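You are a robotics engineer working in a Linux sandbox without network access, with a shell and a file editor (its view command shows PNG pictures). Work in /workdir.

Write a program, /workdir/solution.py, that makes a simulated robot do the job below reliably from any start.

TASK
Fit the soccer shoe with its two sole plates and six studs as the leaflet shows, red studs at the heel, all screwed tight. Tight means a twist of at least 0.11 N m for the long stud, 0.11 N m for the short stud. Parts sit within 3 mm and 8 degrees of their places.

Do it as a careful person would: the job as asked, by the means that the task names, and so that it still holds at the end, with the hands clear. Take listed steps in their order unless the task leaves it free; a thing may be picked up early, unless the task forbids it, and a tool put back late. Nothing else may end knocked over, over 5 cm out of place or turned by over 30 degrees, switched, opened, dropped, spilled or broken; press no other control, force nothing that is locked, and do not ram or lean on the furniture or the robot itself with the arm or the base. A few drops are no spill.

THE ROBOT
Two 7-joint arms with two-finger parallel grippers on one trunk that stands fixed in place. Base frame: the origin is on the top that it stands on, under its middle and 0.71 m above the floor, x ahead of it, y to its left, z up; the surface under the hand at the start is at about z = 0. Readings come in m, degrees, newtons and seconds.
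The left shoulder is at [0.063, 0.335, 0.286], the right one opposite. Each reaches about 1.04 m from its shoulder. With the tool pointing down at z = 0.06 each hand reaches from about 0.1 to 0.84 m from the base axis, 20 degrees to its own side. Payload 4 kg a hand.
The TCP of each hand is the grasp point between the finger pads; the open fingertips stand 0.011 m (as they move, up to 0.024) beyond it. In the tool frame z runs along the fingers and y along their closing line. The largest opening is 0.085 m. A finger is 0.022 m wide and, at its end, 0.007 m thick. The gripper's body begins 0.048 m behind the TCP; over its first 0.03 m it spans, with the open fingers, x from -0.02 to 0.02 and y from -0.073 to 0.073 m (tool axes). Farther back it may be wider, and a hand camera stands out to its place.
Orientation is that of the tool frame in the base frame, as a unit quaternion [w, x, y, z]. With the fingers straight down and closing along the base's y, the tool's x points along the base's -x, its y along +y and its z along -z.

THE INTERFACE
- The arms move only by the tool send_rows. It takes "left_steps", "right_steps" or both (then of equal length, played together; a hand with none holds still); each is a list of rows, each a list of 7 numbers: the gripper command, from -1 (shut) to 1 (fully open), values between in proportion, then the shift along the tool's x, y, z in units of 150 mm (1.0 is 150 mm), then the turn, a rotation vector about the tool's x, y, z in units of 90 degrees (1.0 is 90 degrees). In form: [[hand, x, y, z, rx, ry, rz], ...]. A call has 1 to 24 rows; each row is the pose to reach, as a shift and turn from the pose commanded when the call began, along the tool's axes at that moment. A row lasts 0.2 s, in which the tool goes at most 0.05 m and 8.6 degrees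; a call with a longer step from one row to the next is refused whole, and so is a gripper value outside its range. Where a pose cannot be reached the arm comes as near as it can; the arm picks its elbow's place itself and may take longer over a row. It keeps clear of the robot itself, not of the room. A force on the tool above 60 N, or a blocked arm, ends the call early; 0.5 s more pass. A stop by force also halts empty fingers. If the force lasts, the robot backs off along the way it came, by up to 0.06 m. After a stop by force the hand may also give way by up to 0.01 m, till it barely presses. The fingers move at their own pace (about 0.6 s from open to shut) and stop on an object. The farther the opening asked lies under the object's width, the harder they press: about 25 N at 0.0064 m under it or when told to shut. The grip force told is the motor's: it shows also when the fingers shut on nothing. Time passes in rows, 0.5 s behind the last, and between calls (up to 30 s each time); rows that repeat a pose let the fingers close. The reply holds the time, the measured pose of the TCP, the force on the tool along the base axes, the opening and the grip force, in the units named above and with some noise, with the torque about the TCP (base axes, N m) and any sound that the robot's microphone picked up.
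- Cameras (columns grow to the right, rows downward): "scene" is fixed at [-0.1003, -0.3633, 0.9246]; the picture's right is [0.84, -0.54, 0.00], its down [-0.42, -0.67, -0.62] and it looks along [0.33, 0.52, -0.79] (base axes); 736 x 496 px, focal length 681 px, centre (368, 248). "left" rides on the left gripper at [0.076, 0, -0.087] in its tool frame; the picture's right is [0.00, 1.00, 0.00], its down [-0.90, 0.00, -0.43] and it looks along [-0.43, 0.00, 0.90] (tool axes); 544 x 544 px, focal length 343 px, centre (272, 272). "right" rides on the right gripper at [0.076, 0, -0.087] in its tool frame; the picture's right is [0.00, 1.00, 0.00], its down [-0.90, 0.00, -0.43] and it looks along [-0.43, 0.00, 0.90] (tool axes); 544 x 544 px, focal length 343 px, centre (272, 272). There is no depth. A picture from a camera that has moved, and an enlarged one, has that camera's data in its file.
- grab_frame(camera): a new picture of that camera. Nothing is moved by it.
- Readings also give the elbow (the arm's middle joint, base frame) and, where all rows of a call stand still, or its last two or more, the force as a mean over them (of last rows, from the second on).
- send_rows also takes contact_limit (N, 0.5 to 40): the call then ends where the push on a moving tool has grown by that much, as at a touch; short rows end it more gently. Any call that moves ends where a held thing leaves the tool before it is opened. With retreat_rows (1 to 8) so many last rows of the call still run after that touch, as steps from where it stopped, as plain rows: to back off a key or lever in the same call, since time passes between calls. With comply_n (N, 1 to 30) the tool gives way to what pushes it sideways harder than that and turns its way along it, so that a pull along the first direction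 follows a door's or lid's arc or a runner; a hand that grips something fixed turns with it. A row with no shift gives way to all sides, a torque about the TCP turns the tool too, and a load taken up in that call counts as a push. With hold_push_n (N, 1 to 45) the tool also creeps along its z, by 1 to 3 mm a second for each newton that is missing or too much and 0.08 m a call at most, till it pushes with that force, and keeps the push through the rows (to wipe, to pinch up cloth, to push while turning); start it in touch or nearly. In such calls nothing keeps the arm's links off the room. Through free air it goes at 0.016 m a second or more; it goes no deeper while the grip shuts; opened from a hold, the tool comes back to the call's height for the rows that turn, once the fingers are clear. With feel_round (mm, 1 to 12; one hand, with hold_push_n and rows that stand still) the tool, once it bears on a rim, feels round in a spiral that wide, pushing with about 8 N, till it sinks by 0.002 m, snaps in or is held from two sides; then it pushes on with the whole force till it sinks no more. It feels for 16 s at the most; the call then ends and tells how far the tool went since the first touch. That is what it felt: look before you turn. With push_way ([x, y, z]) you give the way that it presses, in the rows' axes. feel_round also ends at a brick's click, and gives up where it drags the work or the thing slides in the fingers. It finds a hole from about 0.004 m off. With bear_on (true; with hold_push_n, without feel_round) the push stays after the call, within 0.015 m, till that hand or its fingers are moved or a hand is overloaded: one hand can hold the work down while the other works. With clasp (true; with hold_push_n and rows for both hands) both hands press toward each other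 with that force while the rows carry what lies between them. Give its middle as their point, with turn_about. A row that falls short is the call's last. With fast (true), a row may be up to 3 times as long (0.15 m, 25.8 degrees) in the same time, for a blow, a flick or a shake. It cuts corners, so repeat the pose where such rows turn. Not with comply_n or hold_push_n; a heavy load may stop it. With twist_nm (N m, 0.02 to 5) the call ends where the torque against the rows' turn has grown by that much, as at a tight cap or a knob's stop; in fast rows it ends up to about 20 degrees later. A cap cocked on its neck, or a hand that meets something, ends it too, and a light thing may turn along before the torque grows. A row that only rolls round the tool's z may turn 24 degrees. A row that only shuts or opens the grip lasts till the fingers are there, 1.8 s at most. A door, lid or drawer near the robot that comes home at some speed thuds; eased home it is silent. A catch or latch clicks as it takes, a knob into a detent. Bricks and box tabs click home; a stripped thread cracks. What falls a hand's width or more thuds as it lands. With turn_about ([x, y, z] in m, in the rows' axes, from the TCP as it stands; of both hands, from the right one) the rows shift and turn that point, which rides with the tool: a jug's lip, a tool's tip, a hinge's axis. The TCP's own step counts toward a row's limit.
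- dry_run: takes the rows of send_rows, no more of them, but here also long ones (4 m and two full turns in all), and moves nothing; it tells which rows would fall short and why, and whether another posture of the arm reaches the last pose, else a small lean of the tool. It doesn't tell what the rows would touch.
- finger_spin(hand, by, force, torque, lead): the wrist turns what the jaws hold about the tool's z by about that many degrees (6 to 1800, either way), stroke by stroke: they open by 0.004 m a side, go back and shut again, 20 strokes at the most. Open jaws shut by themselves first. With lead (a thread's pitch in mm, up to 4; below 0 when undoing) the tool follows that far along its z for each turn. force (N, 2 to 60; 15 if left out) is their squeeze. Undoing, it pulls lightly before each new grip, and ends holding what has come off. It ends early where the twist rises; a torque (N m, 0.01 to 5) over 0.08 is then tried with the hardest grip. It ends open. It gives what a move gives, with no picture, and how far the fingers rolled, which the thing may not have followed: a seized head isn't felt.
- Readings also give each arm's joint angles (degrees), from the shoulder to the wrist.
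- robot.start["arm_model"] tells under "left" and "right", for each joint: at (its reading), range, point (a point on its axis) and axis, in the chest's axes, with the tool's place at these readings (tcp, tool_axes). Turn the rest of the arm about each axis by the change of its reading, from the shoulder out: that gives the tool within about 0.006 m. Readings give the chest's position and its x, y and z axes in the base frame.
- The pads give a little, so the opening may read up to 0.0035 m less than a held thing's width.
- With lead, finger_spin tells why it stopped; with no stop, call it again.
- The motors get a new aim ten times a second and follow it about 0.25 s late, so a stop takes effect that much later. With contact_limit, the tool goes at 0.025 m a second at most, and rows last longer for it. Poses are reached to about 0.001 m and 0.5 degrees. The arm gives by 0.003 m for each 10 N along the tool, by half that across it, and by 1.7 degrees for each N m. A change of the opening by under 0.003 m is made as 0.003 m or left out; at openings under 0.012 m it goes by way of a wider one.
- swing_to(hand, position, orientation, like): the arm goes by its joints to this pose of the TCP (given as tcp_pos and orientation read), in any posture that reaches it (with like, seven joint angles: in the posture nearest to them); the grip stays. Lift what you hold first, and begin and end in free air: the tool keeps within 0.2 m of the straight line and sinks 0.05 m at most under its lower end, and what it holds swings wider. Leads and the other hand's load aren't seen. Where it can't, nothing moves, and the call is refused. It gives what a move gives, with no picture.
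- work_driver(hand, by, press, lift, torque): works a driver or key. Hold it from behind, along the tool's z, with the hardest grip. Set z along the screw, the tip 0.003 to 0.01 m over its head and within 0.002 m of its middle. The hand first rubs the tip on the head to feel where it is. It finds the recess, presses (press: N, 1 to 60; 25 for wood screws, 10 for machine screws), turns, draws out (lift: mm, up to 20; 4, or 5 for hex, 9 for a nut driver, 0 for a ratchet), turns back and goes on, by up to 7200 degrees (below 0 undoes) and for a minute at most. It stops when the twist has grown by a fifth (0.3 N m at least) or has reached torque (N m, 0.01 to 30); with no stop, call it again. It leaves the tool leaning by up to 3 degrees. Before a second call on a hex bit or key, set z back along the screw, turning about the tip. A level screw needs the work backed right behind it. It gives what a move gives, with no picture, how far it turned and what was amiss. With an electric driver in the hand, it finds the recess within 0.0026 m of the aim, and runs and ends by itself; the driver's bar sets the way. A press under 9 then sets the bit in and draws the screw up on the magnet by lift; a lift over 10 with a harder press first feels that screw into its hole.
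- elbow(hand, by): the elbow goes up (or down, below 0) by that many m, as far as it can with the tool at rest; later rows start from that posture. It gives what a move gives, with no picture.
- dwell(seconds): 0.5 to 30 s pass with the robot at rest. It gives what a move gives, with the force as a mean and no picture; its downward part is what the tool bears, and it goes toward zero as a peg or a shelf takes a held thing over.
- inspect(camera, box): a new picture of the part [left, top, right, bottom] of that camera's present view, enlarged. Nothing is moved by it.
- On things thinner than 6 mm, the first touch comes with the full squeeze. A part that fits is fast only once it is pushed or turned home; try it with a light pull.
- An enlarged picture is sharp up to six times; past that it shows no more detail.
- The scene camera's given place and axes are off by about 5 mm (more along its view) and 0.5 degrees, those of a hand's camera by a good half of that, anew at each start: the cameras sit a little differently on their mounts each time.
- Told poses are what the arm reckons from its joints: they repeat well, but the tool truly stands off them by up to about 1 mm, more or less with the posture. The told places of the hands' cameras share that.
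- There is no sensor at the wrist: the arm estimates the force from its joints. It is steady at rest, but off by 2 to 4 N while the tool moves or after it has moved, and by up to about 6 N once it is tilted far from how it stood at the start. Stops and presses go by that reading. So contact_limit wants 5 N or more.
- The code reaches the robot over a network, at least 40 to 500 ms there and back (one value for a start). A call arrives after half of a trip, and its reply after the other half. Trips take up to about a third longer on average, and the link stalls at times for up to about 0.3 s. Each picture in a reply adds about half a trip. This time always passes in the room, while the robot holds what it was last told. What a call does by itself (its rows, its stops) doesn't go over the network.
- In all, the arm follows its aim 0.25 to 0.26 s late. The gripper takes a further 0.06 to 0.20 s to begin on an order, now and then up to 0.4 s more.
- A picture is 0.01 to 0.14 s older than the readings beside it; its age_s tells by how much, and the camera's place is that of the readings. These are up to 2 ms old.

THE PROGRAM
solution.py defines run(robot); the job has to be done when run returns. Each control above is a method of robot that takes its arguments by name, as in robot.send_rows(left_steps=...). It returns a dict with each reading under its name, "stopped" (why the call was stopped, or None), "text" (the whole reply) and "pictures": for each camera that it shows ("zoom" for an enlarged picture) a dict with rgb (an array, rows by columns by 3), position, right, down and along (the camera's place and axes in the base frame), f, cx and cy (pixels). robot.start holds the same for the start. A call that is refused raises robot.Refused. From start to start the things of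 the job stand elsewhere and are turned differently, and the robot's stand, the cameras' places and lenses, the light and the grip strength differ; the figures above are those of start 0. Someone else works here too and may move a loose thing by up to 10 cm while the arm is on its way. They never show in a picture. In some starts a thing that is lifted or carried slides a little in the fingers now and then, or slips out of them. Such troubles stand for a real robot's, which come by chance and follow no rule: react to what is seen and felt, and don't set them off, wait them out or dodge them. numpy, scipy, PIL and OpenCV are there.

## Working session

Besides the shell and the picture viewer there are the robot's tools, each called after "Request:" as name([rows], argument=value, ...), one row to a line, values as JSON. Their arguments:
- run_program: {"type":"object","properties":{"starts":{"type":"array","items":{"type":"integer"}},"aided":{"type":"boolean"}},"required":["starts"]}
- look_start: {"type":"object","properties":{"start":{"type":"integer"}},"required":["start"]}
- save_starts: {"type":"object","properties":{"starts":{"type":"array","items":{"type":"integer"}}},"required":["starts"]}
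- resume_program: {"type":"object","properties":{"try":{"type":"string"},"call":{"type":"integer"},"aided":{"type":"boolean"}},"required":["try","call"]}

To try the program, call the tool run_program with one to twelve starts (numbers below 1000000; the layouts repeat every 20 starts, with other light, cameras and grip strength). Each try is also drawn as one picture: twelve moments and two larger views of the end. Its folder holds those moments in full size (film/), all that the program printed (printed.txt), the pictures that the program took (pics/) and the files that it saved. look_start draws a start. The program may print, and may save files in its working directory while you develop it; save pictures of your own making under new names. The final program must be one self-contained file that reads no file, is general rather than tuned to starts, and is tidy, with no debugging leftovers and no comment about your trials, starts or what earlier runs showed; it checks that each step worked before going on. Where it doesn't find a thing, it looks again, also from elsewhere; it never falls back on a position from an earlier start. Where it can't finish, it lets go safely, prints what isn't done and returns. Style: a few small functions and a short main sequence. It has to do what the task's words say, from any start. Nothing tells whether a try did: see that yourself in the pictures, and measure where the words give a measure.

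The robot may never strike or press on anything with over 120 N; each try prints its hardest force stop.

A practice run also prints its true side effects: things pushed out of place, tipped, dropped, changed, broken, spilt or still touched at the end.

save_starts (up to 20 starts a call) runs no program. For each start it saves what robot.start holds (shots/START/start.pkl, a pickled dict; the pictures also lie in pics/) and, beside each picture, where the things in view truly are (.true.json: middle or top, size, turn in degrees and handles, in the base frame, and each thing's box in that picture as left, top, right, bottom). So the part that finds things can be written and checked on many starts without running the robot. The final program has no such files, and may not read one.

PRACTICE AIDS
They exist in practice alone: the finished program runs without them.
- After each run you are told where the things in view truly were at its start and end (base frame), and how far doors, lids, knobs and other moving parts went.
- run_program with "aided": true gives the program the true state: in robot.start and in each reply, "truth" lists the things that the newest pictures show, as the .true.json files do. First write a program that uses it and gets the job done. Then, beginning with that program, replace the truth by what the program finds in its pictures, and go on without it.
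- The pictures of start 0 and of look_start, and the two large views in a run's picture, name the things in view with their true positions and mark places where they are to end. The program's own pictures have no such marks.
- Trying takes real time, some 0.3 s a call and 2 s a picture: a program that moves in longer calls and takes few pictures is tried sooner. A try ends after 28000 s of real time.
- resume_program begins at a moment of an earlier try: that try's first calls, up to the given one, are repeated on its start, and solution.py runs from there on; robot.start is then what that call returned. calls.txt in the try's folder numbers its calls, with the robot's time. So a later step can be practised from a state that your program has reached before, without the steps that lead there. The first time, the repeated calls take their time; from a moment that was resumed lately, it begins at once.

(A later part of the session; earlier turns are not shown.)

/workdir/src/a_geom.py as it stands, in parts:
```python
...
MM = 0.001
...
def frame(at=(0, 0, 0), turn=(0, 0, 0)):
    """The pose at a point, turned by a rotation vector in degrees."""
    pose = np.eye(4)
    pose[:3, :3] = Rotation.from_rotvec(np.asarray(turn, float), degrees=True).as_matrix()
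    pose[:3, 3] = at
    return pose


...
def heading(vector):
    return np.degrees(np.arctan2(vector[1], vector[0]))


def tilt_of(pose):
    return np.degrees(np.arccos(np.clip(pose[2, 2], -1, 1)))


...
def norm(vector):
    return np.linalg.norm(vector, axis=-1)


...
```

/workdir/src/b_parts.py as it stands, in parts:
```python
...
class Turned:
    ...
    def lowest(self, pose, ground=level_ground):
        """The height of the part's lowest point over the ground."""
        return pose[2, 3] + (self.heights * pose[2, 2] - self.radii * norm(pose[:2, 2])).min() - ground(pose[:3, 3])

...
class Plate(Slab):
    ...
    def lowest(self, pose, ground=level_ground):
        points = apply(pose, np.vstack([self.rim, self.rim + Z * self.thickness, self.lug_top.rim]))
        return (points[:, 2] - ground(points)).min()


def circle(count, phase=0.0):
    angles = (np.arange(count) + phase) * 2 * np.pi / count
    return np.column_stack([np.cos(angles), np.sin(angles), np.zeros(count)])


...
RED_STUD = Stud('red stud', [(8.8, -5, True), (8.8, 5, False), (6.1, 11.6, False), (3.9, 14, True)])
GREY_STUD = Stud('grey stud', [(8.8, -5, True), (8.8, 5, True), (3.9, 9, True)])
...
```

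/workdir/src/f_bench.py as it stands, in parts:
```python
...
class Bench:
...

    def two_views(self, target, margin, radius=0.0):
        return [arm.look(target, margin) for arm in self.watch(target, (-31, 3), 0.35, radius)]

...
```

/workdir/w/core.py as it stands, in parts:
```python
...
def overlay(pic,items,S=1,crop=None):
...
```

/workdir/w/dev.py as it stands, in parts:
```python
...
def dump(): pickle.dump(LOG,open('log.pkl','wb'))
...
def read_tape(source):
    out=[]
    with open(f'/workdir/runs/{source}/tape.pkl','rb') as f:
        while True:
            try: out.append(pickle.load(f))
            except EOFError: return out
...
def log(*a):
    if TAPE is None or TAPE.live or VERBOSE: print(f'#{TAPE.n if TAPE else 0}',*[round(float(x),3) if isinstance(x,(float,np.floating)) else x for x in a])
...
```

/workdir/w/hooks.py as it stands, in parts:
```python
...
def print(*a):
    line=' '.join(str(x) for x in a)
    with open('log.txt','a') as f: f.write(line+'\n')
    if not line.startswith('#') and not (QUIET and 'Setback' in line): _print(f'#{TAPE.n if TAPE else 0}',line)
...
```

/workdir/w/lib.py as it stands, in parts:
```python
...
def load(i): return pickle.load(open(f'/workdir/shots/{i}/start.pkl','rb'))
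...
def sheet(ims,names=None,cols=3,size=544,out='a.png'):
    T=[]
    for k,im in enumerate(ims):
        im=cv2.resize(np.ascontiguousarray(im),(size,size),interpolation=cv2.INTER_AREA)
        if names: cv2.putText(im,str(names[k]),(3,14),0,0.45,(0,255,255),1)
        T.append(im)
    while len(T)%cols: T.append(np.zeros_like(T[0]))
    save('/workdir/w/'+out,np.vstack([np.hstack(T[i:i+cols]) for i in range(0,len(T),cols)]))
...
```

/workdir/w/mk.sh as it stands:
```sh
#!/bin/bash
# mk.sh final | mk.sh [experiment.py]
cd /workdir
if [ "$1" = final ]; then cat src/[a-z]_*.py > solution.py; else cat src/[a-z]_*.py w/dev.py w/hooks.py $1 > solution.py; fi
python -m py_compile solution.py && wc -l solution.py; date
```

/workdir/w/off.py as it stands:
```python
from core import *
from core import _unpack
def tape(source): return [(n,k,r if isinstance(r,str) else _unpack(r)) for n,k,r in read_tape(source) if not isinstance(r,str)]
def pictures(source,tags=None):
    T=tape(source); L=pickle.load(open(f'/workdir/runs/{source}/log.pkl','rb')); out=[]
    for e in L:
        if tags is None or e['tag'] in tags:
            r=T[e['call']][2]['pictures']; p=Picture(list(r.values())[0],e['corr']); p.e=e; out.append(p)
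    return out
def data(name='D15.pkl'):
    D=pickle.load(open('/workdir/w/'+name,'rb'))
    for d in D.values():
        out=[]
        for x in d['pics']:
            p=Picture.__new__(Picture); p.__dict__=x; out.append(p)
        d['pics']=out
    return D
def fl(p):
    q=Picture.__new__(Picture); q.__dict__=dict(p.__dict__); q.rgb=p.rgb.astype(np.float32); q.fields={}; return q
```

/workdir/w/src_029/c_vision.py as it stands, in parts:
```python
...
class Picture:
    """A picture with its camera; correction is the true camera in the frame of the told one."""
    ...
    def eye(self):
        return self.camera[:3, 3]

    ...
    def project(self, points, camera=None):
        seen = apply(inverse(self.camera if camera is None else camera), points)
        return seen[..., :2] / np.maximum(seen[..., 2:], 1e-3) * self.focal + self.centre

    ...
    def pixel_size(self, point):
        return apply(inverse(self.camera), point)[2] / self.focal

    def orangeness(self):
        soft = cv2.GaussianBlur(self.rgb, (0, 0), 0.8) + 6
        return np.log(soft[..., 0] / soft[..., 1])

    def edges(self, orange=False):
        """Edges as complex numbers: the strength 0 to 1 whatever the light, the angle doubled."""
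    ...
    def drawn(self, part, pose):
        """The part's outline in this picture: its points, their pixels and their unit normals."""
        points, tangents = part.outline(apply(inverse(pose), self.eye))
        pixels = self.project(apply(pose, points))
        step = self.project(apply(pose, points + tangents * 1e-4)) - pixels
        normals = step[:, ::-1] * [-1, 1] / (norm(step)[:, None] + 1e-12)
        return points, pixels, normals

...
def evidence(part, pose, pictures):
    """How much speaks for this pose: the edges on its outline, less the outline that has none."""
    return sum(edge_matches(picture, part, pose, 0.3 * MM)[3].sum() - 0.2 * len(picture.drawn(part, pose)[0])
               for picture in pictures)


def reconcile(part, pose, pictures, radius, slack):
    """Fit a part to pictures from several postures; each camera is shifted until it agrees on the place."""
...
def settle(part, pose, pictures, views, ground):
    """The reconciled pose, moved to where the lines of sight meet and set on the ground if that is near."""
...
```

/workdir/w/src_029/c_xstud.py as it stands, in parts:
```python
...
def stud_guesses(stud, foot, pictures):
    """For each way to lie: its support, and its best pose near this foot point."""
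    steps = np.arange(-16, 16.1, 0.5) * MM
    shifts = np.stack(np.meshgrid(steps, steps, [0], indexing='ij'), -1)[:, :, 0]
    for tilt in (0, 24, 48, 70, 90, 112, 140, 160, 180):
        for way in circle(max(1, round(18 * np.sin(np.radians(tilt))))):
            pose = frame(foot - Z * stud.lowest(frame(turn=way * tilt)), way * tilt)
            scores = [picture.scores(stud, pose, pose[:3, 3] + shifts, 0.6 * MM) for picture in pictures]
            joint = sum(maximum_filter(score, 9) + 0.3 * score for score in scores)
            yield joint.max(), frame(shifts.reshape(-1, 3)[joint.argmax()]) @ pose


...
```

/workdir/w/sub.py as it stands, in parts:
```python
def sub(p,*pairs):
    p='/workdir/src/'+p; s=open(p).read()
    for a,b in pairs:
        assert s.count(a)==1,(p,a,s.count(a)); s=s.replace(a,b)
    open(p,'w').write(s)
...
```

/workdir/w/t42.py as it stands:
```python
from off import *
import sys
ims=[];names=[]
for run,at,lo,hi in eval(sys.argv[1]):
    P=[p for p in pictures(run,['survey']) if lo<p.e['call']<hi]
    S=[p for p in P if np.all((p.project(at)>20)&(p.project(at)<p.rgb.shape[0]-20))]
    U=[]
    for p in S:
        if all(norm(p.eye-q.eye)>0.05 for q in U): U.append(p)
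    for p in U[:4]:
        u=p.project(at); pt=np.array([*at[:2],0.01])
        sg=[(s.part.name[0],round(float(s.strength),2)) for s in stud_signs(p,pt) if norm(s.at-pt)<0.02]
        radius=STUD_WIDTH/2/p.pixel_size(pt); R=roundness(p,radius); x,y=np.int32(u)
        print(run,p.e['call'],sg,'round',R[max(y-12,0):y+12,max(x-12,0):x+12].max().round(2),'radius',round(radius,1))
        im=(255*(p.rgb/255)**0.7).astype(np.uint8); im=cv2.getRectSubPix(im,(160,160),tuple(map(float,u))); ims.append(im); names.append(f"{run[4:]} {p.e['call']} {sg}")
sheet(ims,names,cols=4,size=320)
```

```bash
cd /workdir/w; python t42.py "[('031_start6',[0.223,-0.312,0.014],400,720),('031_start7',[0.394,-0.148,0.014],490,720),('031_start19',[0.277,0.043,0.014],160,450)]"; grep -E "^#(38[0-9]|39[0-9]|4[0-2][0-9]) " ../runs/031_start6/log.txt | cut -c1-200 | head -30
```

```text
031_start6 428 [('g', 1.45)] round 1.45 radius 19.4
031_start6 445 [('g', 1.64)] round 1.64 radius 19.3
031_start6 530 [('g', 1.14)] round 1.14 radius 19.0
031_start6 611 [('g', 1.3)] round 1.28 radius 18.5
031_start7 511 [('g', 0.37)] round 0.37 radius 20.1
031_start7 514 [('g', 1.61)] round 1.7 radius 20.1
031_start7 588 [('g', 0.87)] round 0.87 radius 15.7
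031_start7 659 [('g', 1.08)] round 1.12 radius 18.7
031_start19 162 [('g', 0.86)] round 0.86 radius 14.4
031_start19 218 [('g', 1.09)] round 1.09 radius 18.4
031_start19 245 [('g', 1.01)] round 1.01 radius 18.5
031_start19 262 [('g', 0.73)] round -0.34 radius 18.8
#381 find_stud grey stud ag=0.88 [ 281.4 -297.9   14.4] tilt 90 
#381 LOCATED grey stud [ 281.  -297.9   14.8] tilt 90 ('short stud', [0.281, -0.296, 0.014], 90)
#387 [849.8] travel l p=[ 281.2 -297.    68.9] F=[-0.3, -0.4, 0.6] w=27.6 q7=15.7  
#387 plan grip on the grey stud -16.7 left False [ 281.  -297.9   69. ] yaw -267 lean 0
#388 pick grey stud ag=0.29 [ 279.9 -296.2   14.8] tilt 90 d=[-1.1  1.7  0. ] turn=[-0. -0. -0.]
#396 survey [ 0.29 -0.05  0.17] [('r', 2.1, 55, -114, 10), ('r', 1.8, 158, 26, 10), ('o', 1.5, 191, -28, 10), ('o', 1.3, 176, 144, 10), ('o', 0.6, 134, -273, 10), ('o', 1.3, 177, -187, 10), ('r', 0.3,
#400 find_stud grey stud ag=0.41 [289.1 -26.5 164.9] tilt 93 
#404 find_stud grey stud ag=0.36 [ 252.8 -101.2  169.9] tilt 109 
#408 find_stud grey stud ag=0.27 [265.2 -46.5 170. ] tilt 137 
#412 find_stud grey stud ag=0.51 [253.4  59.6 168.5] tilt 95 
#416 [918.3] travel r p=[ 343.1 -404.7  236.1] F=[2.2, -1.7, 1.8] w=85.2 q7=154.4  
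#419 find_stud grey stud ag=0.16 [ 264.9 -313.7   15.6] tilt 69 
#424 survey [0.15 0.13 0.01] [('r', 2.1, 55, -114, 10), ('o', 1.5, 191, -28, 10), ('o', 1.3, 176, 144, 10), ('o', 0.6, 134, -273, 10), ('o', 1.3, 177, -187, 10), ('r', 0.3, 305, -42, 165), ('r', 1.8, 
#429 survey [ 0.15 -0.23  0.01] [('r', 2.1, 55, -114, 10), ('o', 1.5, 191, -28, 10), ('o', 1.3, 176, 144, 10), ('o', 0.6, 134, -273, 10), ('o', 1.3, 177, -187, 10), ('r', 0.3, 305, -42, 165), ('r', 1.
```

View /workdir/w/a.png

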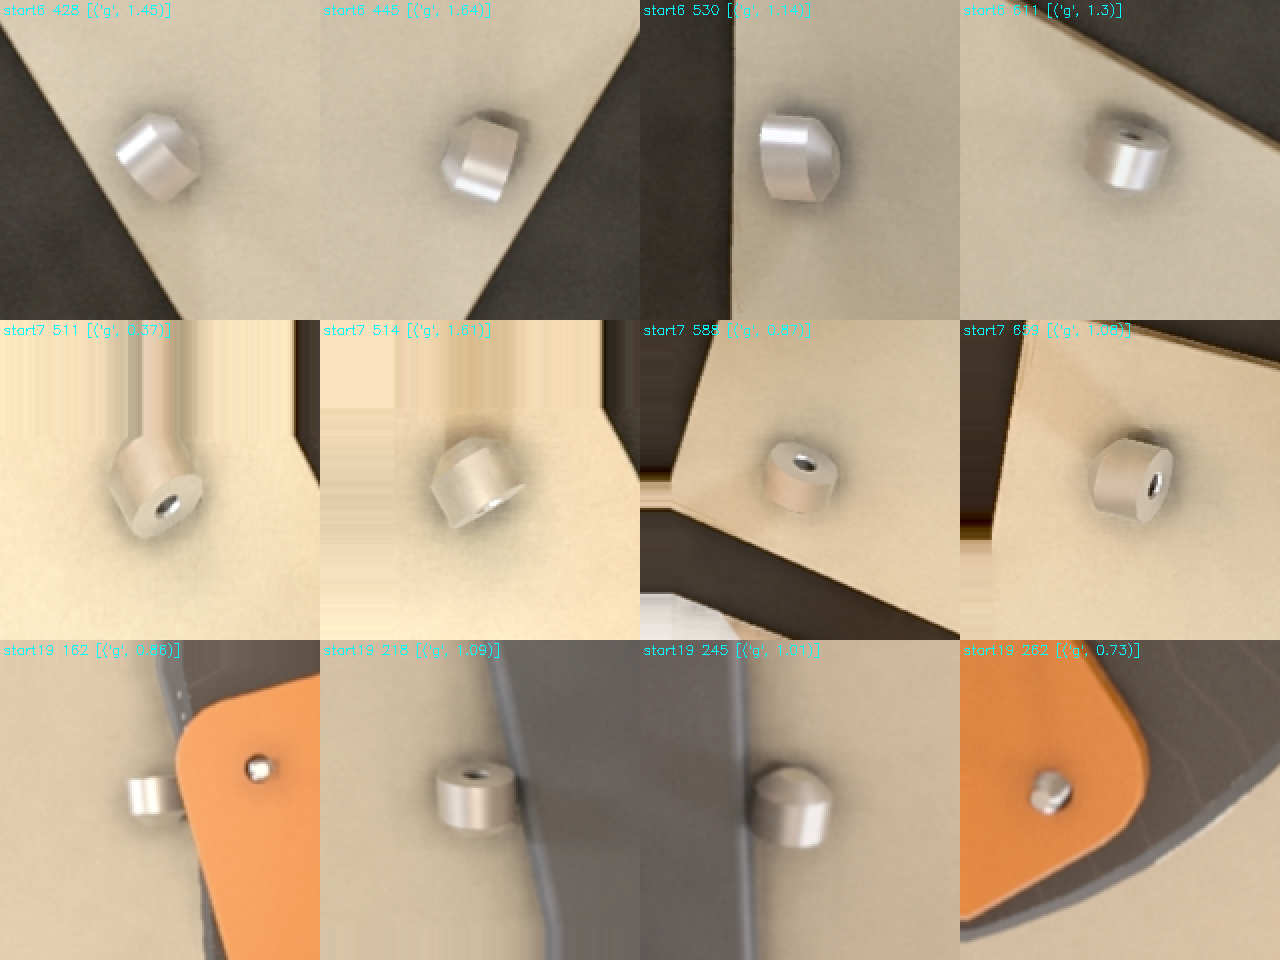

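```bash
cd /workdir; sed -n '/^#424 /,/^#480 /p' runs/031_start6/log.txt | sed -E "s/\('o',[^)]*\),? ?//g" | cut -c1-260 | head -24; echo; sed -n '/^#470 LOC/,/^#540 /p' runs/031_start7/log.txt | sed -E "s/\('o',[^)]*\),? ?//g" | cut -c1-300 | head -30; echo;  sed -n '/^#158 DROP/,/^#260 /p' runs/031_start19/log.txt | sed -E "s/\('o',[^)]*\),? ?//g" | cut -c1-300 | head -30
```

```text
#424 survey [0.15 0.13 0.01] [('r', 2.1, 55, -114, 10), ('r', 0.3, 305, -42, 165), ('r', 1.8, 159, 28, 10)]
#429 survey [ 0.15 -0.23  0.01] [('r', 2.1, 55, -114, 10), ('r', 0.3, 305, -42, 165), ('r', 1.8, 159, 28, 10), ('g', 1.4, 224, -312, 10), ('g', 0.3, 318, -336, 10)]
#432 [953.6] travel r p=[ 255.9 -193.2  231. ] F=[2.7, 0.0, 2.7] w=85.2 q7=-150.2  
#436 find_stud grey stud ag=0.59 [ 224.2 -313.2   14.7] tilt 24 
#439 [968.1] travel r p=[ 404.2 -248.5  230.8] F=[2.9, -0.2, 2.6] w=85.2 q7=-151.0  
#443 find_stud grey stud ag=0.56 [ 310.6 -338.4    9.6] tilt 91 
#443 find_stud grey stud ag=0.55 [ 314.4 -339.3   14.7] tilt 110 
#448 survey [ 0.31 -0.25  0.01] [('r', 2.1, 55, -114, 10), ('r', 0.3, 305, -42, 165), ('r', 1.8, 159, 28, 10), ('g', 1.6, 223, -312, 10), ('g', 0.3, 463, -349, 10)]
#454 find_stud grey stud ag=0.60 [ 223.2 -311.6   14.6] tilt 176 
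#457 [1009.0] travel r p=[ 400.8 -455.9  230.2] F=[1.1, -1.9, 1.9] w=85.2 q7=123.8  
#461 find_stud grey stud ag=0.28 [ 469.6 -352.2   10.4] tilt 73 
#466 survey [0.31 0.15 0.01] [('r', 2.1, 55, -114, 10), ('r', 0.3, 305, -42, 165), ('r', 2.0, 158, 27, 10)]
#471 survey [ 0.15 -0.05  0.01] [('r', 2.1, 55, -114, 10), ('r', 0.3, 305, -42, 165), ('r', 2.0, 158, 27, 10), ('g', 0.3, 72, 17, 10), ('g', 0.3, 63, -10, 10), ('r', 0.1, 323, 137, 10), ('g', 0.1, 261, 38, 28)]
#471 REFUSED swing_to it found no way there; nothing moved
#472 REFUSED swing_to it found no way there; nothing moved
#476 [1048.1] travel l p=[-15.5 104.5 230.8] F=[-2.6, -0.5, -0.7] w=85.2 q7=-124.4  
#480 find_stud grey stud ag=0.41 [60.6 17.8  9.9] tilt 115 

#470 LOCATED grey stud [138.4 -56.4   8.8] tilt 90 ('short stud', [0.138, -0.054, 0.008], 90)
#474 [1298.2] travel r p=[139.  -54.9  63.2] F=[0.5, 0.0, 2.6] w=23.7 q7=107.4  
#474 plan grip on the grey stud -21.3 right False [139.  -54.5  63.2] yaw -10 lean -4
#475 pick grey stud ag=1.00 [137.7 -55.8   8.8] tilt 90 d=[-0.7  0.6  0. ] turn=[0.1 0.2 0. ]
#477 [1302.1] shut_on r p=[136.2 -54.2  28.9] F=[0.0, -1.7, 1.3] w=23.7 q7=108.0  
#478 [1303.3] shut_on r p=[135.5 -53.6  27.3] F=[1.4, -1.0, 0.2] w=23.7 q7=107.4  
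#479 [1304.7] shut_on r p=[135.8 -53.3  27.6] F=[0.8, -1.5, 0.1] w=13.5 q7=107.3  
#484 [1321.8] travel r p=[ 394.6 -142.9   48.4] F=[0.3, -1.4, 0.6] w=14.0 q7=60.0  
#484 plan free spot for the grey stud -10.2 right False [ 394.7 -143.2   48.4] yaw -90 lean 0
#485 [1324.0] put_down r p=[ 394.6 -142.9   33.6] F=[0.2, -0.3, 3.7] w=14.0 q7=60.0  
#493 [1339.6] travel r p=[ 393.7 -270.4  236.6] F=[-0.6, 0.7, -0.7] w=84.8 q7=124.2  
#496 find_stud grey stud ag=0.62 [ 394.1 -148.7   16.2] tilt 160 
#499 [1354.0] travel r p=[366.8  88.1 249.8] F=[0.0, -1.4, -1.0] w=84.8 q7=99.3  
#502 find_stud grey stud ag=0.46 [300.2 192.5  28.8] tilt 104 
#507 survey [0.18 0.28 0.01] [('r', 2.0, 89, 26, 10), ('r', 2.0, 166, 232, 10)]
#512 survey [ 0.18 -0.08  0.01] [('r', 2.0, 89, 26, 10), ('r', 2.0, 166, 232, 10)]
#517 survey [ 0.34 -0.1   0.01] [('r', 2.0, 89, 26, 10), ('r', 2.0, 166, 232, 10), ('g', 1.5, 395, -151, 10)]
#520 [1396.0] travel r p=[363.  -32.2 230.9] F=[0.4, -2.5, 2.9] w=84.8 q7=-139.6  
#524 find_stud grey stud ag=0.53 [ 393.2 -147.2   14.8] tilt 109 
#530 survey [0.34 0.3  0.01] [('r', 2.0, 89, 26, 10), ('r', 2.0, 166, 232, 10), ]
#535 survey [0.18 0.1  0.01] [('r', 2.0, 89, 26, 10), ('r', 2.0, 166, 232, 10), ('g', 0.1, 305, 195, 28)]
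#540 [1441.7] travel l p=[218.6 108.6 247.9] F=[1.6, 0.6, 2.0] w=85.3 q7=-139.1  

#158 DROP [330.  -1. 250.]
#158 ==== [288.2] start_stud ['grey stud', 3] True
#165 survey [0.34 0.05 0.17] [('r', 1.9, 233, 138, 10), ('g', 0.2, 326, 156, 28), ('g', 0.1, 320, 117, 28), ('r', 1.7, 181, -48, 10), ('g', 0.3, 318, 46, 166), ('g', 0.4, 309, -16, 166), ('g', 0.7, 321, 160, 166), ('g', 1.6, 342, 83, 166), ('g', 0.3, 367, 45, 166), ('g', 0.4, 375, -17, 166), ('g', 0
#165 ==== [299.3] <lambda> [] True
#169 find_stud grey stud ag=0.46 [347.8  74.7 165.9] tilt 68 
#175 find_stud grey stud ag=0.37 [304.7 176.1 170.5] tilt 110 
#179 find_stud grey stud ag=0.50 [380.  163.  170.8] tilt 112 
#183 find_stud grey stud ag=0.37 [303.3  -5.7 171.2] tilt 108 
#187 find_stud grey stud ag=0.50 [388.4  -5.3 167.5] tilt 84 
#191 find_stud grey stud ag=0.43 [305.8  51.2 168.8] tilt 88 
#195 find_stud grey stud ag=0.36 [378.8  43.1 168.4] tilt 81 
#204 find_stud grey stud ag=0.34 [330.7 157.1  28.1] tilt 54 
#213 find_stud grey stud ag=0.33 [317.9 116.4  27.9] tilt 50 
#219 survey [0.2  0.23 0.01] [('r', 1.9, 233, 138, 10), ('r', 1.7, 181, -48, 10), ('g', 0.1, 326, 156, 28), ('g', 0.1, 320, 116, 28), ('g', 1.1, 271, 42, 10)]
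#226 find_stud grey stud ag=0.62 [282.9  42.1  14. ] tilt 91 
#234 find_stud grey stud ag=0.26 [315.2 146.8  25.2] tilt 65 
#240 find_stud grey stud ag=0.34 [328.4 132.6  27.9] tilt 111 
#245 survey [ 0.2  -0.13  0.01] [('r', 1.9, 233, 138, 10), ('r', 1.7, 181, -48, 10), ('g', 0.3, 183, -221, 10), ('g', 1.1, 275, 48, 10)]
#252 find_stud grey stud ag=0.63 [283.6  43.5  13.9] tilt 91 
#259 find_stud grey stud ag=0.47 [ 186.3 -225.2   15.6] tilt 87 
#259 find_stud grey stud ag=0.47 [ 186.6 -224.     8.7] tilt 87 
#264 survey [ 0.36 -0.15  0.01] [('r', 1.9, 233, 138, 10), ('r', 2.0, 181, -45, 10)]
#269 survey [0.36 0.25 0.01] [('r', 2.0, 181, -45, 10), ('r', 1.9, 231, 141, 10), ]
#274 survey [0.2  0.05 0.01] [('r', 2.0, 181, -45, 10), ('r', 2.0, 235, 140, 10), ('g', 1.8, 274, 45, 10), ('g', 0.1, 324, 112, 28), ('g', 0.1, 318, 141, 28), ('g', 0.1, 326, 180, 28)]
#281 find_stud grey stud ag=0.57 [272.5  44.1  14.9] tilt 90 
#287 find_stud grey stud ag=0.41 [331.3 138.1  27.5] tilt 109 
#293 find_stud grey stud ag=0.32 [311.2 122.4  27.7] tilt 48 
#303 find_stud grey stud ag=0.31 [309.1 190.4  28.7] tilt 117 
#303 find_stud grey stud ag=0.45 [336.2 189.   15.9] tilt 62 
#311 survey [0.32 0.07 0.01] [('r', 2.0, 181, -45, 10), ('g', 1.8, 275, 46, 10), ('r', 2.0, 235, 141, 10), ('g', 0.1, 317, 137, 28)]
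```

```bash
cd /workdir/w; cat core.py; cat > t43.py <<'E'
from off import *
import sys,re
ims=[];names=[]
for run,calls in (('031_start6',(436,454)),('031_start7',(496,524)),('031_start19',(226,281))):
    P=pictures(run,['two_views'])
    for c in calls:
        pics=[p for p in P if p.e['call']<=c][-2:]
        name,pose=pics[-1].e['fit']
        for p in pics:
            im=(255*(p.rgb/255)**0.8).astype(np.uint8); u=p.project(pose[:3,3])
            print(run,c,p.rgb.shape,p.pixel_size(pose[:3,3])*1000)
            e=np.abs(p.edges()); e=np.uint8(np.clip(e,0,1)*255); e=np.dstack([e]*3)
            ims+= [cv2.getRectSubPix(x,(200,200),tuple(map(float,u))) for x in (im,e)]; names+=[f'{run} {c}','']
sheet(ims,names,cols=4,size=260)
E
python t43.py
```

```text
import glob as _g
for _f in sorted(_g.glob('/workdir/src/[a-z]_*.py')): exec(compile(open(_f).read(),_f,'exec'))
exec(open('/workdir/w/dev.py').read())
np.set_printoptions(precision=4,suppress=True,linewidth=200)
from lib import *
def overlay(pic,items,S=1,crop=None):
    im=cv2.resize(pic.rgb.astype(np.uint8),None,fx=S,fy=S,interpolation=cv2.INTER_CUBIC)
    for k,(part,pose) in enumerate(items):
        _,px,_=pic.drawn(part,pose)
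        for u in px: cv2.circle(im,tuple(np.rint(((u+.5)*S-.5)*16).astype(int).tolist()),12,[(0,255,0),(0,128,255),(255,0,255)][k%3],-1,cv2.LINE_AA,4)
    if crop is not None:
        c=(pic.project(crop[0])+.5)*S; h=int(crop[1]/pic.pixel_size(np.array(crop[0]))*S)
        im=cv2.getRectSubPix(im,(2*h,2*h),tuple(c.tolist()))
    return im
031_start6 436 (544, 544, 3) 0.16289446622755055
031_start6 436 (544, 544, 3) 0.16130000807545147
031_start6 454 (544, 544, 3) 0.16299895791029428
031_start6 454 (544, 544, 3) 0.1632842240264832
031_start7 496 (544, 544, 3) 0.1674409787214385
031_start7 496 (544, 544, 3) 0.1678868169956472
031_start7 524 (544, 544, 3) 0.16512706840972147
031_start7 524 (544, 544, 3) 0.16694545659249052
031_start19 226 (544, 544, 3) 0.16607291493769097
031_start19 226 (544, 544, 3) 0.16655416272186357
031_start19 281 (544, 544, 3) 0.1638441361039822
031_start19 281 (544, 544, 3) 0.16475287431484614
```

View /workdir/w/a.png

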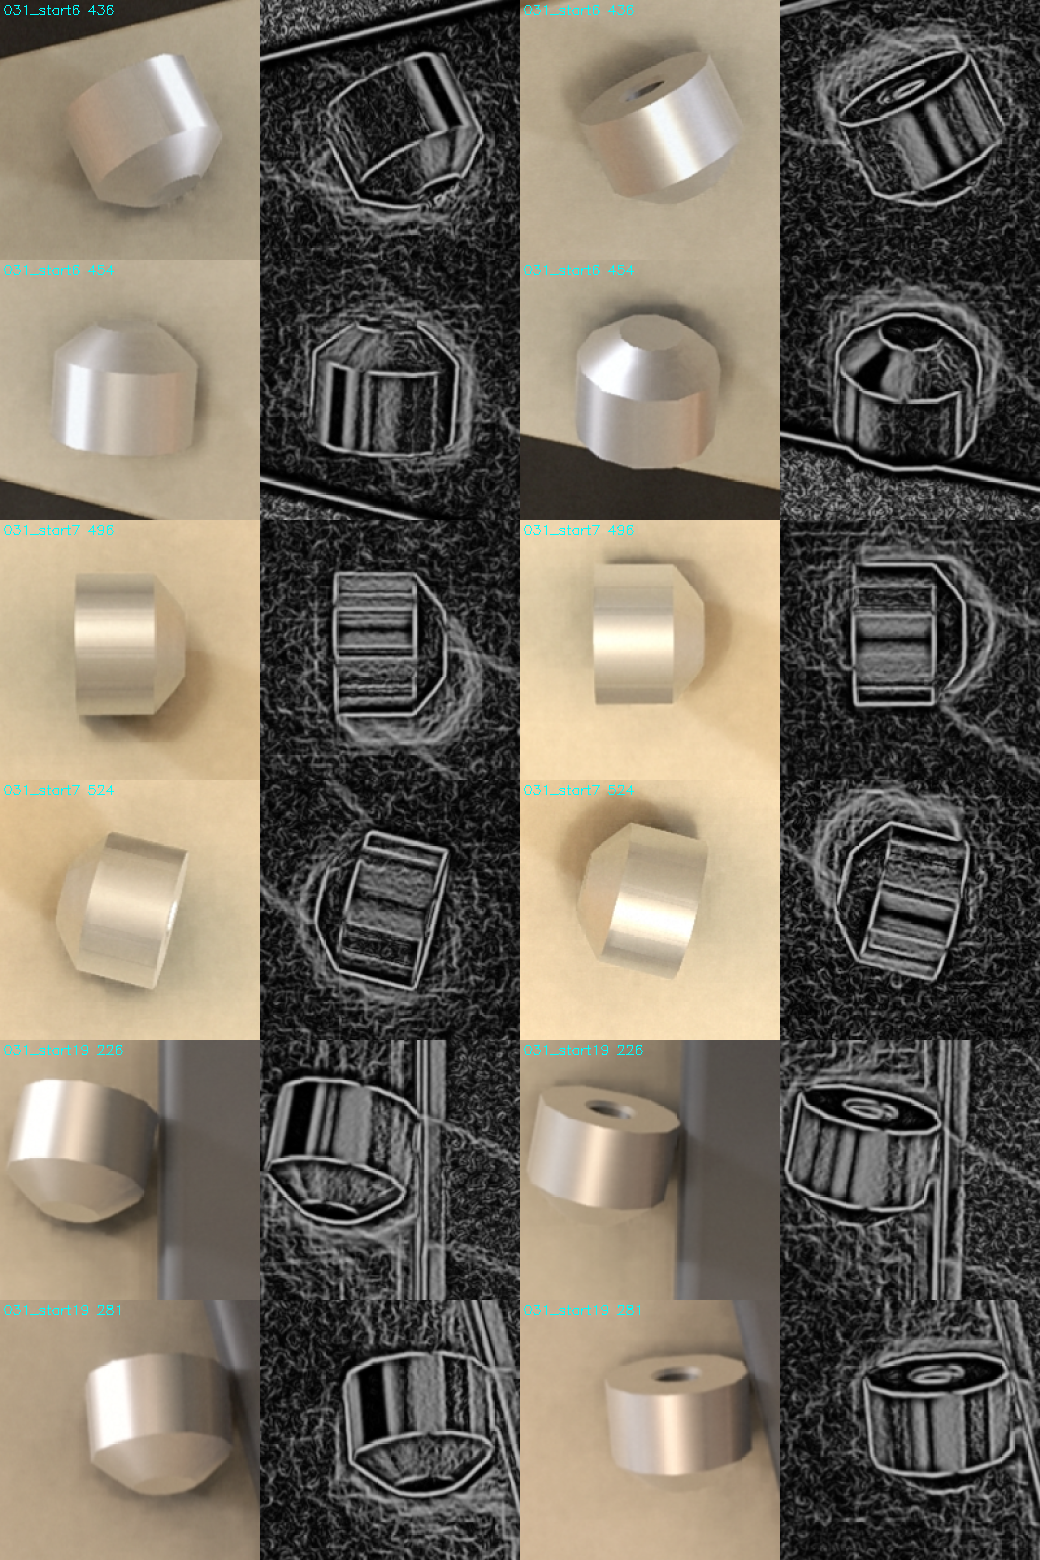

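```bash
cd /workdir/w; ls -la *.pkl; ls ../runs/*/tape.pkl | wc -l; df -h /workdir | tail -1; cat > t44.py <<'E'
# dataset of stud view pairs with truth
from off import *
import sys,re,os
D=[]
for run in sorted(os.listdir('/workdir/runs')):
    if run[:3] not in ('028','029','030','031') or not os.path.exists(f'/workdir/runs/{run}/tape.pkl'): continue
    try:
        T=[(n,k,r) for n,k,r in read_tape(run) if not isinstance(r,str)]; L=pickle.load(open(f'/workdir/runs/{run}/log.pkl','rb'))
    except Exception as e: print(run,e); continue
    V=[e for e in L if e['tag']=='two_views']
    for a,b in zip(V,V[1:]):
        if 'fit' in b and 'stud' in b['fit'][0] and 'fit' not in a:
            if b['call']>=len(T): continue
            pics=[(T[e['call']][2]['pictures']['zoom'],e['corr']) for e in (a,b)]
            truth=[t for e in (a,b) for t in T[e['call']][2].get('truth') or [] if 'stud' in t['name']]
            # the target: where the two middle rays meet
            eyes=[];rays=[]
            for z,corr in pics:
                told=np.eye(4); told[:3]=np.column_stack([z[k] for k in ('right','down','along','position')]); c=told@corr
                d=c[:3,:3]@np.array([(272-z['cx'])/z['f'],(272-z['cy'])/z['f'],1]); eyes.append(c[:3,3]); rays.append(d/norm(d))
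            A=[np.eye(3)-np.outer(d,d) for d in rays]; at=np.linalg.solve(sum(A),sum(x@e for x,e in zip(A,eyes)))
            word='long' if 'red' in b['fit'][0] else 'short'
            t=min([t for t in truth if word in t['name']],key=lambda t:norm(t['centre']-at),default=None)
            if t is not None and norm(t['centre']-at)>0.02: t=None
            D.append(dict(run=run,call=b['call'],pics=pics,name=b['fit'][0],fit=b['fit'][1],at=at,truth=t))
    print(run,len(D),flush=True)
pickle.dump(D,open('S44.pkl','wb'))
import collections
print(collections.Counter((d['name'],None if d['truth'] is None else int(round(d['truth'].get('tilt',0)/45))*45) for d in D))
print([d['truth'] for d in D if d['truth'] and d['truth'].get('tilt')==90][:2])
E
python t44.py
```

```text
-rw-r--r-- 1 agent agent    278 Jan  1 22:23 C19.pkl
-rw-r--r-- 1 agent agent   5766 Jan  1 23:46 R0.pkl
-rw-r--r-- 1 agent agent   5766 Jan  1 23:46 R1.pkl
-rw-r--r-- 1 agent agent 206158 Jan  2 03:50 R22.pkl
72
/dev/vda        252G  5.4G   76G   7% /
028_start1 17
028_start13 36
028_start2 50
028_start5 64
029_start2 64
030_start1 74
030_start13 84
030_start2 96
030_start5 171
031_start0 194
031_start12 237
031_start16 298
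031_start19 339
031_start3 372
031_start6 446
031_start7 522
031_start9 550
Counter({('grey stud', None): 298, ('red stud', None): 77, ('red stud', 0): 58, ('red stud', 90): 44, ('grey stud', 0): 31, ('grey stud', 90): 29, ('grey stud', 180): 7, ('grey stud', 45): 4, ('grey stud', 135): 2})
[{'name': 'long stud', 'centre': [0.16, 0.215, 0.008], 'size': [0.018, 0.018, 0.019], 'yaw': 96.0, 'tilt': 90, 'foot_top_z': [-0.003, 0.02]}, {'name': 'long stud', 'centre': [0.066, 0.245, 0.008], 'size': [0.018, 0.018, 0.019], 'yaw': 93.0, 'tilt': 90, 'foot_top_z': [-0.003, 0.02]}]
```

```bash
cd /workdir/w; cat > t45.py <<'E'
from off import *
import sys,time
from multiprocessing import Pool
D=pickle.load(open('S44.pkl','rb'))
if len(sys.argv)>2: exec(open(sys.argv[2]).read())
def pics_of(d): return [Picture(dict(z,rgb=cv2.imdecode(z['rgb'],-1)),c) for z,c in d['pics']]
def level_of(d):
    t=d['truth']; stud=RED_STUD if 'red' in d['name'] else GREY_STUD
    if t is None: return d['fit'][2,3]-0.008
    h=np.ptp(stud.heights)/2*abs(np.cos(np.radians(t['tilt'])))+0.0088*np.sin(np.radians(t['tilt']))
    z=t['centre'][2]-h
    return min((0,0.006,0.018,0.156,0.160),key=lambda l:abs(l-z))
AG=[]
_ag=agreement
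def agreement(part,pose,pictures,*a):
    r=_ag(part,pose,pictures,*a); AG.append((r,pose)); return r
import core; core.agreement=agreement
def one(i):
    d=D[i]; stud=RED_STUD if 'red' in d['name'] else GREY_STUD; level=level_of(d); t0=time.time()
    f=globals()['find_stud']
    r=f(stud,d['at']*[1,1,0]+Z*level,pics_of(d),lambda p:level)
    return i,r is not None,AG[-1][0],tilt_of(AG[-1][1]),time.time()-t0
mode=sys.argv[1]
I=[i for i,d in enumerate(D) if {'pos':d['truth'] is not None,'neg':d['truth'] is None and i%4==0,'lying':d['truth'] is not None and d['truth']['tilt']>20 and 'grey' in d['name']}[mode]]
with Pool(2) as p: R=p.map(one,I,1)
bad=0
for i,ok,ag,tilt,dt in R:
    d=D[i]; t=d['truth']
    if (t is not None and (not ok or abs(tilt-t['tilt'])>8)) or (t is None and ag>0.62): bad+=1; print(i,d['run'],d['call'],d['name'],ok,round(ag,2),round(tilt),t and (t['tilt'],t['centre']),d['at'].round(3))
print(len(R),'bad',bad,'ag quantiles',np.percentile([r[2] for r in R],[0,5,25,50,75,95,100]).round(2),'time',np.mean([r[4] for r in R]))
E
time python t45.py lying
```

```text
217 031_start12 418 grey stud False 0.61 178 (90, [0.16, -0.147, 0.014]) [ 0.16  -0.148  0.015]
309 031_start19 226 grey stud False 0.58 88 (90, [0.277, 0.043, 0.014]) [0.271 0.043 0.008]
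312 031_start19 252 grey stud False 0.62 50 (90, [0.277, 0.043, 0.014]) [0.275 0.047 0.011]
314 031_start19 281 grey stud False 0.57 90 (90, [0.277, 0.043, 0.014]) [0.273 0.046 0.01 ]
318 031_start19 317 grey stud False 0.6 93 (90, [0.277, 0.043, 0.014]) [0.273 0.046 0.011]
320 031_start19 337 grey stud False 0.58 117 (90, [0.277, 0.043, 0.014]) [0.274 0.038 0.01 ]
404 031_start6 436 grey stud False 0.59 24 (90, [0.223, -0.312, 0.014]) [ 0.224 -0.312  0.009]
406 031_start6 454 grey stud False 0.59 28 (90, [0.223, -0.312, 0.014]) [ 0.222 -0.311  0.011]
413 031_start6 539 grey stud False 0.58 153 (90, [0.223, -0.312, 0.014]) [ 0.226 -0.312  0.009]
422 031_start6 618 grey stud False 0.55 25 (90, [0.223, -0.312, 0.014]) [ 0.224 -0.313  0.01 ]
432 031_start6 709 grey stud False 0.59 19 (90, [0.223, -0.312, 0.014]) [ 0.221 -0.308  0.009]
483 031_start7 399 grey stud False 0.55 108 (90, [0.138, -0.054, 0.008]) [ 0.139 -0.056  0.003]
486 031_start7 431 grey stud False 0.59 2 (90, [0.138, -0.054, 0.008]) [ 0.139 -0.057  0.01 ]
490 031_start7 496 grey stud False 0.58 112 (90, [0.394, -0.148, 0.014]) [ 0.394 -0.146  0.016]
492 031_start7 524 grey stud False 0.53 113 (90, [0.394, -0.148, 0.014]) [ 0.396 -0.152  0.009]
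498 031_start7 598 grey stud False 0.67 161 (90, [0.394, -0.148, 0.014]) [ 0.398 -0.147  0.009]
506 031_start7 666 grey stud False 0.61 49 (90, [0.394, -0.148, 0.014]) [ 0.395 -0.149  0.01 ]
42 bad 17 ag quantiles [0.53 0.56 0.59 0.79 0.92 0.97 0.97] time 2.241050958633423
real	0m48.999s
user	1m34.258s
sys	0m0.356s
```

```bash
cd /workdir/w; cat > t46.py <<'E'
from off import *
D=pickle.load(open('S44.pkl','rb'))
def pics_of(d): return [Picture(dict(z,rgb=cv2.imdecode(z['rgb'],-1)),c) for z,c in d['pics']]
ims=[]
for i in (217,309,404,406,492,498):
    d=D[i]; pics=pics_of(d); stud=GREY_STUD
    G=sorted(stud_guesses(stud,d['at']*[1,1,0]+Z*0.006,pics),key=lambda g:-g[0])
    print(i,d['truth']['yaw'],[(round(s),round(tilt_of(p))) for s,p in G[:12]])
    Ly=[(k,s,p) for k,(s,p) in enumerate(G) if abs(tilt_of(p)-90)<1]
    fits=[(k,s,p,*reconcile(stud,p,pics,3*MM,(1,1,1,12,12,0.01))) for k,s,p in Ly]
    k,s,p,q,v=max(fits,key=lambda f:evidence(stud,f[3],f[4]))
    print('   best lying rank',k,round(s),'n',[len(x.drawn(stud,p)[0]) for x in pics],'ag',round(agreement(stud,q,v),2),'ev',round(evidence(stud,q,v)),'tilt',round(tilt_of(q)),'heading',round(heading(p[:3,2])),round(heading(q[:3,2])),'shift',[(1000*(a.eye-b.eye)).round(1) for a,b in zip(v,pics)])
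    ims+=[overlay(x,[(stud,q)],2,(q[:3,3],0.016)) for x in v]
sheet(ims,cols=4,size=300)
E
python t46.py
```

```text
217 30.0 [(43, 140), (42, 0), (41, 112), (41, 112), (40, 140), (40, 140), (39, 180), (39, 24), (39, 112), (38, 112), (38, 160), (38, 48)]
   best lying rank 14 37 n [132, 104] ag 0.85 ev 75 tilt 90 heading 110 121 shift [array([-0.1,  0.3, -0.1]), array([ 1.8, -0.6, -0.5])]
309 170.0 [(58, 90), (53, 112), (52, 112), (52, 112), (48, 112), (47, 90), (46, 70), (45, 48), (45, 48), (44, 90), (43, 48), (42, 112)]
   best lying rank 27 36 n [106, 128] ag 0.74 ev 57 tilt 89 heading -110 -101 shift [array([ 0.3, -0.1, -0.4]), array([ 1.4, -0.5, -0.2])]
404 -169.0 [(46, 112), (41, 112), (40, 0), (39, 24), (38, 112), (38, 48), (38, 140), (38, 112), (37, 180), (37, 24), (37, 160), (36, 140)]
   best lying rank 47 29 n [106, 129] ag 0.8 ev 69 tilt 90 heading 90 101 shift [array([-0.1, -0.3, -0.3]), array([ 0.1,  0.3, -0.5])]
406 -169.0 [(49, 112), (47, 112), (45, 90), (45, 24), (45, 0), (43, 180), (42, 48), (41, 140), (41, 160), (41, 140), (40, 48), (40, 112)]
   best lying rank 33 37 n [102, 106] ag 0.8 ev 66 tilt 89 heading 110 101 shift [array([-0.3,  0.5, -0.6]), array([-0.5, -0.4, -0.3])]
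492 -90.0 [(43, 140), (43, 140), (42, 112), (42, 0), (41, 112), (41, 24), (40, 112), (40, 140), (38, 24), (38, 140), (38, 24), (38, 112)]
   best lying rank 55 28 n [132, 104] ag 0.86 ev 78 tilt 90 heading -10 0 shift [array([ 0.1, -1.5, -0.3]), array([-0.6,  0.8, -0.4])]
498 -90.0 [(53, 112), (50, 140), (49, 112), (48, 112), (48, 24), (48, 140), (48, 140), (47, 0), (46, 160), (46, 140), (45, 112), (45, 24)]
   best lying rank 51 34 n [104, 133] ag 0.88 ev 89 tilt 90 heading -10 0 shift [array([-0.8, -0.2, -0.8]), array([ 0.2,  0.6, -0.2])]
```

View /workdir/w/a.png

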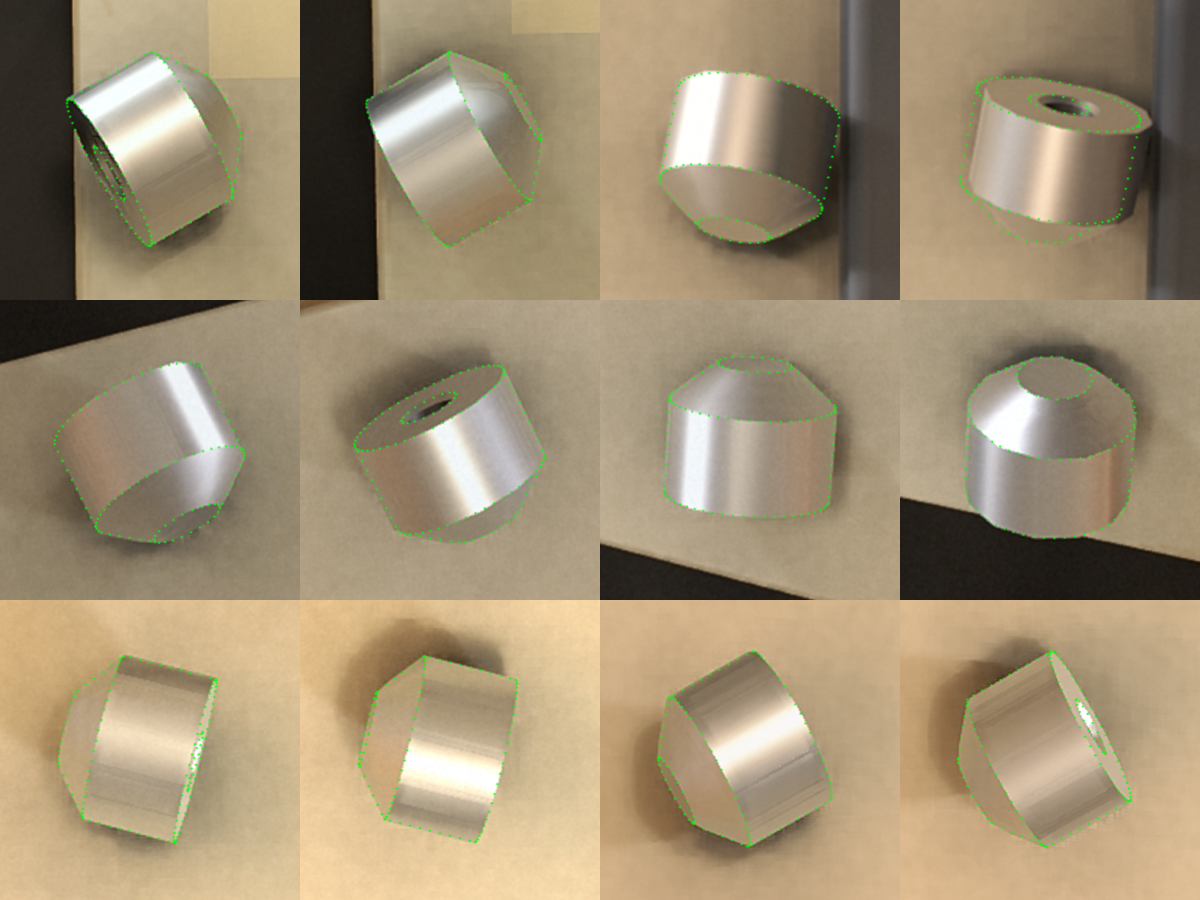

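```bash
cd /workdir/w; cat > v1.py <<'E'
import core,os
POW,BLUR,WAYS,TOP=eval(os.environ['V'])
def scores(self, part, pose, places, blur):
    _, pixels, normals = self.drawn(part, pose)
    shifts = self.project(places) - self.project(pose[:3, 3])
    reach = int(np.abs(shifts).max()) + 2
    if 'p' not in self.fields: f=self.edges(); self.fields['p']=f*np.abs(f)**POW
    field = np.pad(self.fields['p'], reach)
    total = np.zeros((2 * reach + 1, 2 * reach + 1), np.complex64)
    weights = ((normals[:, 0] - 1j * normals[:, 1]) ** 2).astype(np.complex64)
    for (u, v), weight in zip(np.rint(pixels).astype(int), weights):
        if 0 <= u < self.rgb.shape[1] and 0 <= v < self.rgb.shape[0]:
            total += weight * field[v:v + 2 * reach + 1, u:u + 2 * reach + 1]
    total = cv2.GaussianBlur(np.ascontiguousarray(total.real), (0, 0), blur / self.pixel_size(pose[:3, 3]))
    return map_coordinates(total, np.moveaxis(shifts[..., ::-1] + reach, -1, 0), order=1)
def stud_guesses(stud, foot, pictures):
    steps = np.arange(-16, 16.1, 0.5) * MM
    shifts = np.stack(np.meshgrid(steps, steps, [0], indexing='ij'), -1)[:, :, 0]
    for tilt in (0, 24, 48, 70, 90, 112, 140, 160, 180):
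        for way in circle(max(1, round((WAYS if tilt==90 else 18) * np.sin(np.radians(tilt))))):
            pose = frame(foot - Z * stud.lowest(frame(turn=way * tilt)), way * tilt)
            sc = [scores(picture,stud, pose, pose[:3, 3] + shifts, BLUR * MM) for picture in pictures]
            joint = sum(maximum_filter(score, 9) + 0.3 * score for score in sc)
            yield joint.max(), frame(shifts.reshape(-1, 3)[joint.argmax()]) @ pose
def find_stud(stud, foot, pictures, ground):
    guesses = sorted(stud_guesses(stud, foot, pictures), key=lambda guess: -guess[0])[:TOP]
    fits = [reconcile(stud, pose, pictures, 3 * MM, (1, 1, 1, 12, 12, 0.01)) for _, pose in guesses]
    pose, views = max(fits, key=lambda fit: evidence(stud, *fit))
    pixels = views[0].project(pose[:3, 3] + circle(24) * 4 * MM)
    red = np.median(map_coordinates(views[0].orangeness(), pixels.T[::-1], order=1)) > 0.5
    if agreement(stud, pose, views) > 0.72 and red == (stud is RED_STUD):
        return settle(stud, pose, pictures, views, ground)
    return None
E
for v in "(2,0.6,18,10)" "(0,0.3,36,10)" "(2,0.3,36,10)" "(2,0.5,36,10)"; do echo $v; V=$v python t45.py lying v1.py | tail -6 | cut -c1-150; done
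```

```text
(2,0.6,18,10)
320 031_start19 337 grey stud False 0.58 153 (90, [0.277, 0.043, 0.014]) [0.274 0.038 0.01 ]
413 031_start6 539 grey stud False 0.69 90 (90, [0.223, -0.312, 0.014]) [ 0.226 -0.312  0.009]
490 031_start7 496 grey stud False 0.61 160 (90, [0.394, -0.148, 0.014]) [ 0.394 -0.146  0.016]
42 bad 3 ag quantiles [0.58 0.69 0.8  0.87 0.92 0.97 0.97] time 2.3650661139261153
(0,0.3,36,10)
42 bad 0 ag quantiles [0.79 0.81 0.86 0.9  0.93 0.97 0.97] time 2.5701549507322765
(2,0.3,36,10)
42 bad 0 ag quantiles [0.8  0.81 0.86 0.9  0.94 0.97 0.97] time 2.505094301132929
(2,0.5,36,10)
42 bad 0 ag quantiles [0.8  0.81 0.86 0.9  0.94 0.97 0.97] time 2.5021578187034246
```

```bash
cd /workdir/w; python - <<'E'
from sub import *
sub('c_xstud.py',('round(18 * np.sin','round(36 * np.sin'),('pose[:3, 3] + shifts, 0.6 * MM)','pose[:3, 3] + shifts, 0.35 * MM)'))
E
cat sub.py; time python t45.py pos | cut -c1-170; python t45.py neg | cut -c1-170
```

```text
def sub(p,*pairs):
    p='/workdir/src/'+p; s=open(p).read()
    for a,b in pairs:
        assert s.count(a)==1,(p,a,s.count(a)); s=s.replace(a,b)
    open(p,'w').write(s)
def between(p,a,b,new):
    p='/workdir/src/'+p; s=open(p).read()
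    i=s.index(a); j=s.index(b,i+1) if b else len(s)
    open(p,'w').write(s[:i]+new+s[j:])
175 bad 0 ag quantiles [0.79 0.85 0.92 0.96 0.97 0.99 1.  ] time 3.392043491091047
44 028_start2 326 red stud False 0.67 177 None [0.303 0.096 0.167]
48 028_start2 394 red stud False 0.65 106 None [0.303 0.095 0.167]
148 030_start5 904 grey stud False 0.67 94 None [ 0.369 -0.289  0.008]
160 030_start5 1027 grey stud False 0.65 85 None [0.368 0.286 0.01 ]
208 031_start12 335 grey stud False 0.63 109 None [0.302 0.091 0.165]
260 031_start16 427 grey stud False 0.63 91 None [0.267 0.    0.163]
94 bad 6 ag quantiles [0.26 0.33 0.4  0.45 0.52 0.63 0.67] time 3.506269432128744
real	4m59.501s
user	9m49.404s
sys	0m1.847s
```

```bash
cd /workdir; cat > w/tidy.py <<'E'
import ast,re,collections
s=open('/workdir/solution.py').read(); t=ast.parse(s)
words=collections.Counter(re.findall(r'[A-Za-z_][A-Za-z_0-9]*',s))
for n in ast.walk(t):
    names=[]
    if isinstance(n,(ast.FunctionDef,ast.ClassDef)): names=[n.name]
    elif isinstance(n,(ast.Import,ast.ImportFrom)): names=[a.asname or a.name for a in n.names]
    elif isinstance(n,ast.Name) and isinstance(n.ctx,ast.Store): names=[n.id]
    elif isinstance(n,ast.Attribute) and isinstance(n.ctx,ast.Store): names=[n.attr]
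    for x in names:
        if words[x]<2: print('unused',x,n.lineno)
    if isinstance(n,ast.FunctionDef):
        loads={m.id for m in ast.walk(n) if isinstance(m,ast.Name) and isinstance(m.ctx,ast.Load)}
        for m in ast.walk(n):
            if isinstance(m,ast.Name) and isinstance(m.ctx,ast.Store) and m.id not in loads and m.id!='_': print('unused local',n.name,m.id)
        for a in n.args.args:
            if a.arg not in loads and a.arg!='self': print('unused arg',n.name,a.arg)
        if n.end_lineno-n.lineno>22: print('long',n.name,n.end_lineno-n.lineno)
L=s.split('\n')
for i,l in enumerate(L):
    if len(l)>120: print('wide',i+1,len(l))
    if re.match(r'(def |class |@|# ---)',l) and not L[i-1].startswith('@'):
        b=0
        while L[i-1-b]=='': b+=1
        want=1 if L[i-1-b].startswith('# ---') else 2
        if b!=want: print('blank',i+1,b,l[:50])
    if l!=l.rstrip(): print('trail',i+1)
E
w/mk.sh final; python w/tidy.py
```

```text
1683 solution.py
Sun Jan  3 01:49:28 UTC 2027
long outline 25
blank 210 1 # ------------------------------------------------
blank 382 1 # ------------------------------------------------
blank 481 1 def find_board(pictures, guess):
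blank 549 1 # ------------------------------------------------
blank 1456 1 # ------------------------------------------------
wide 1479 121
```

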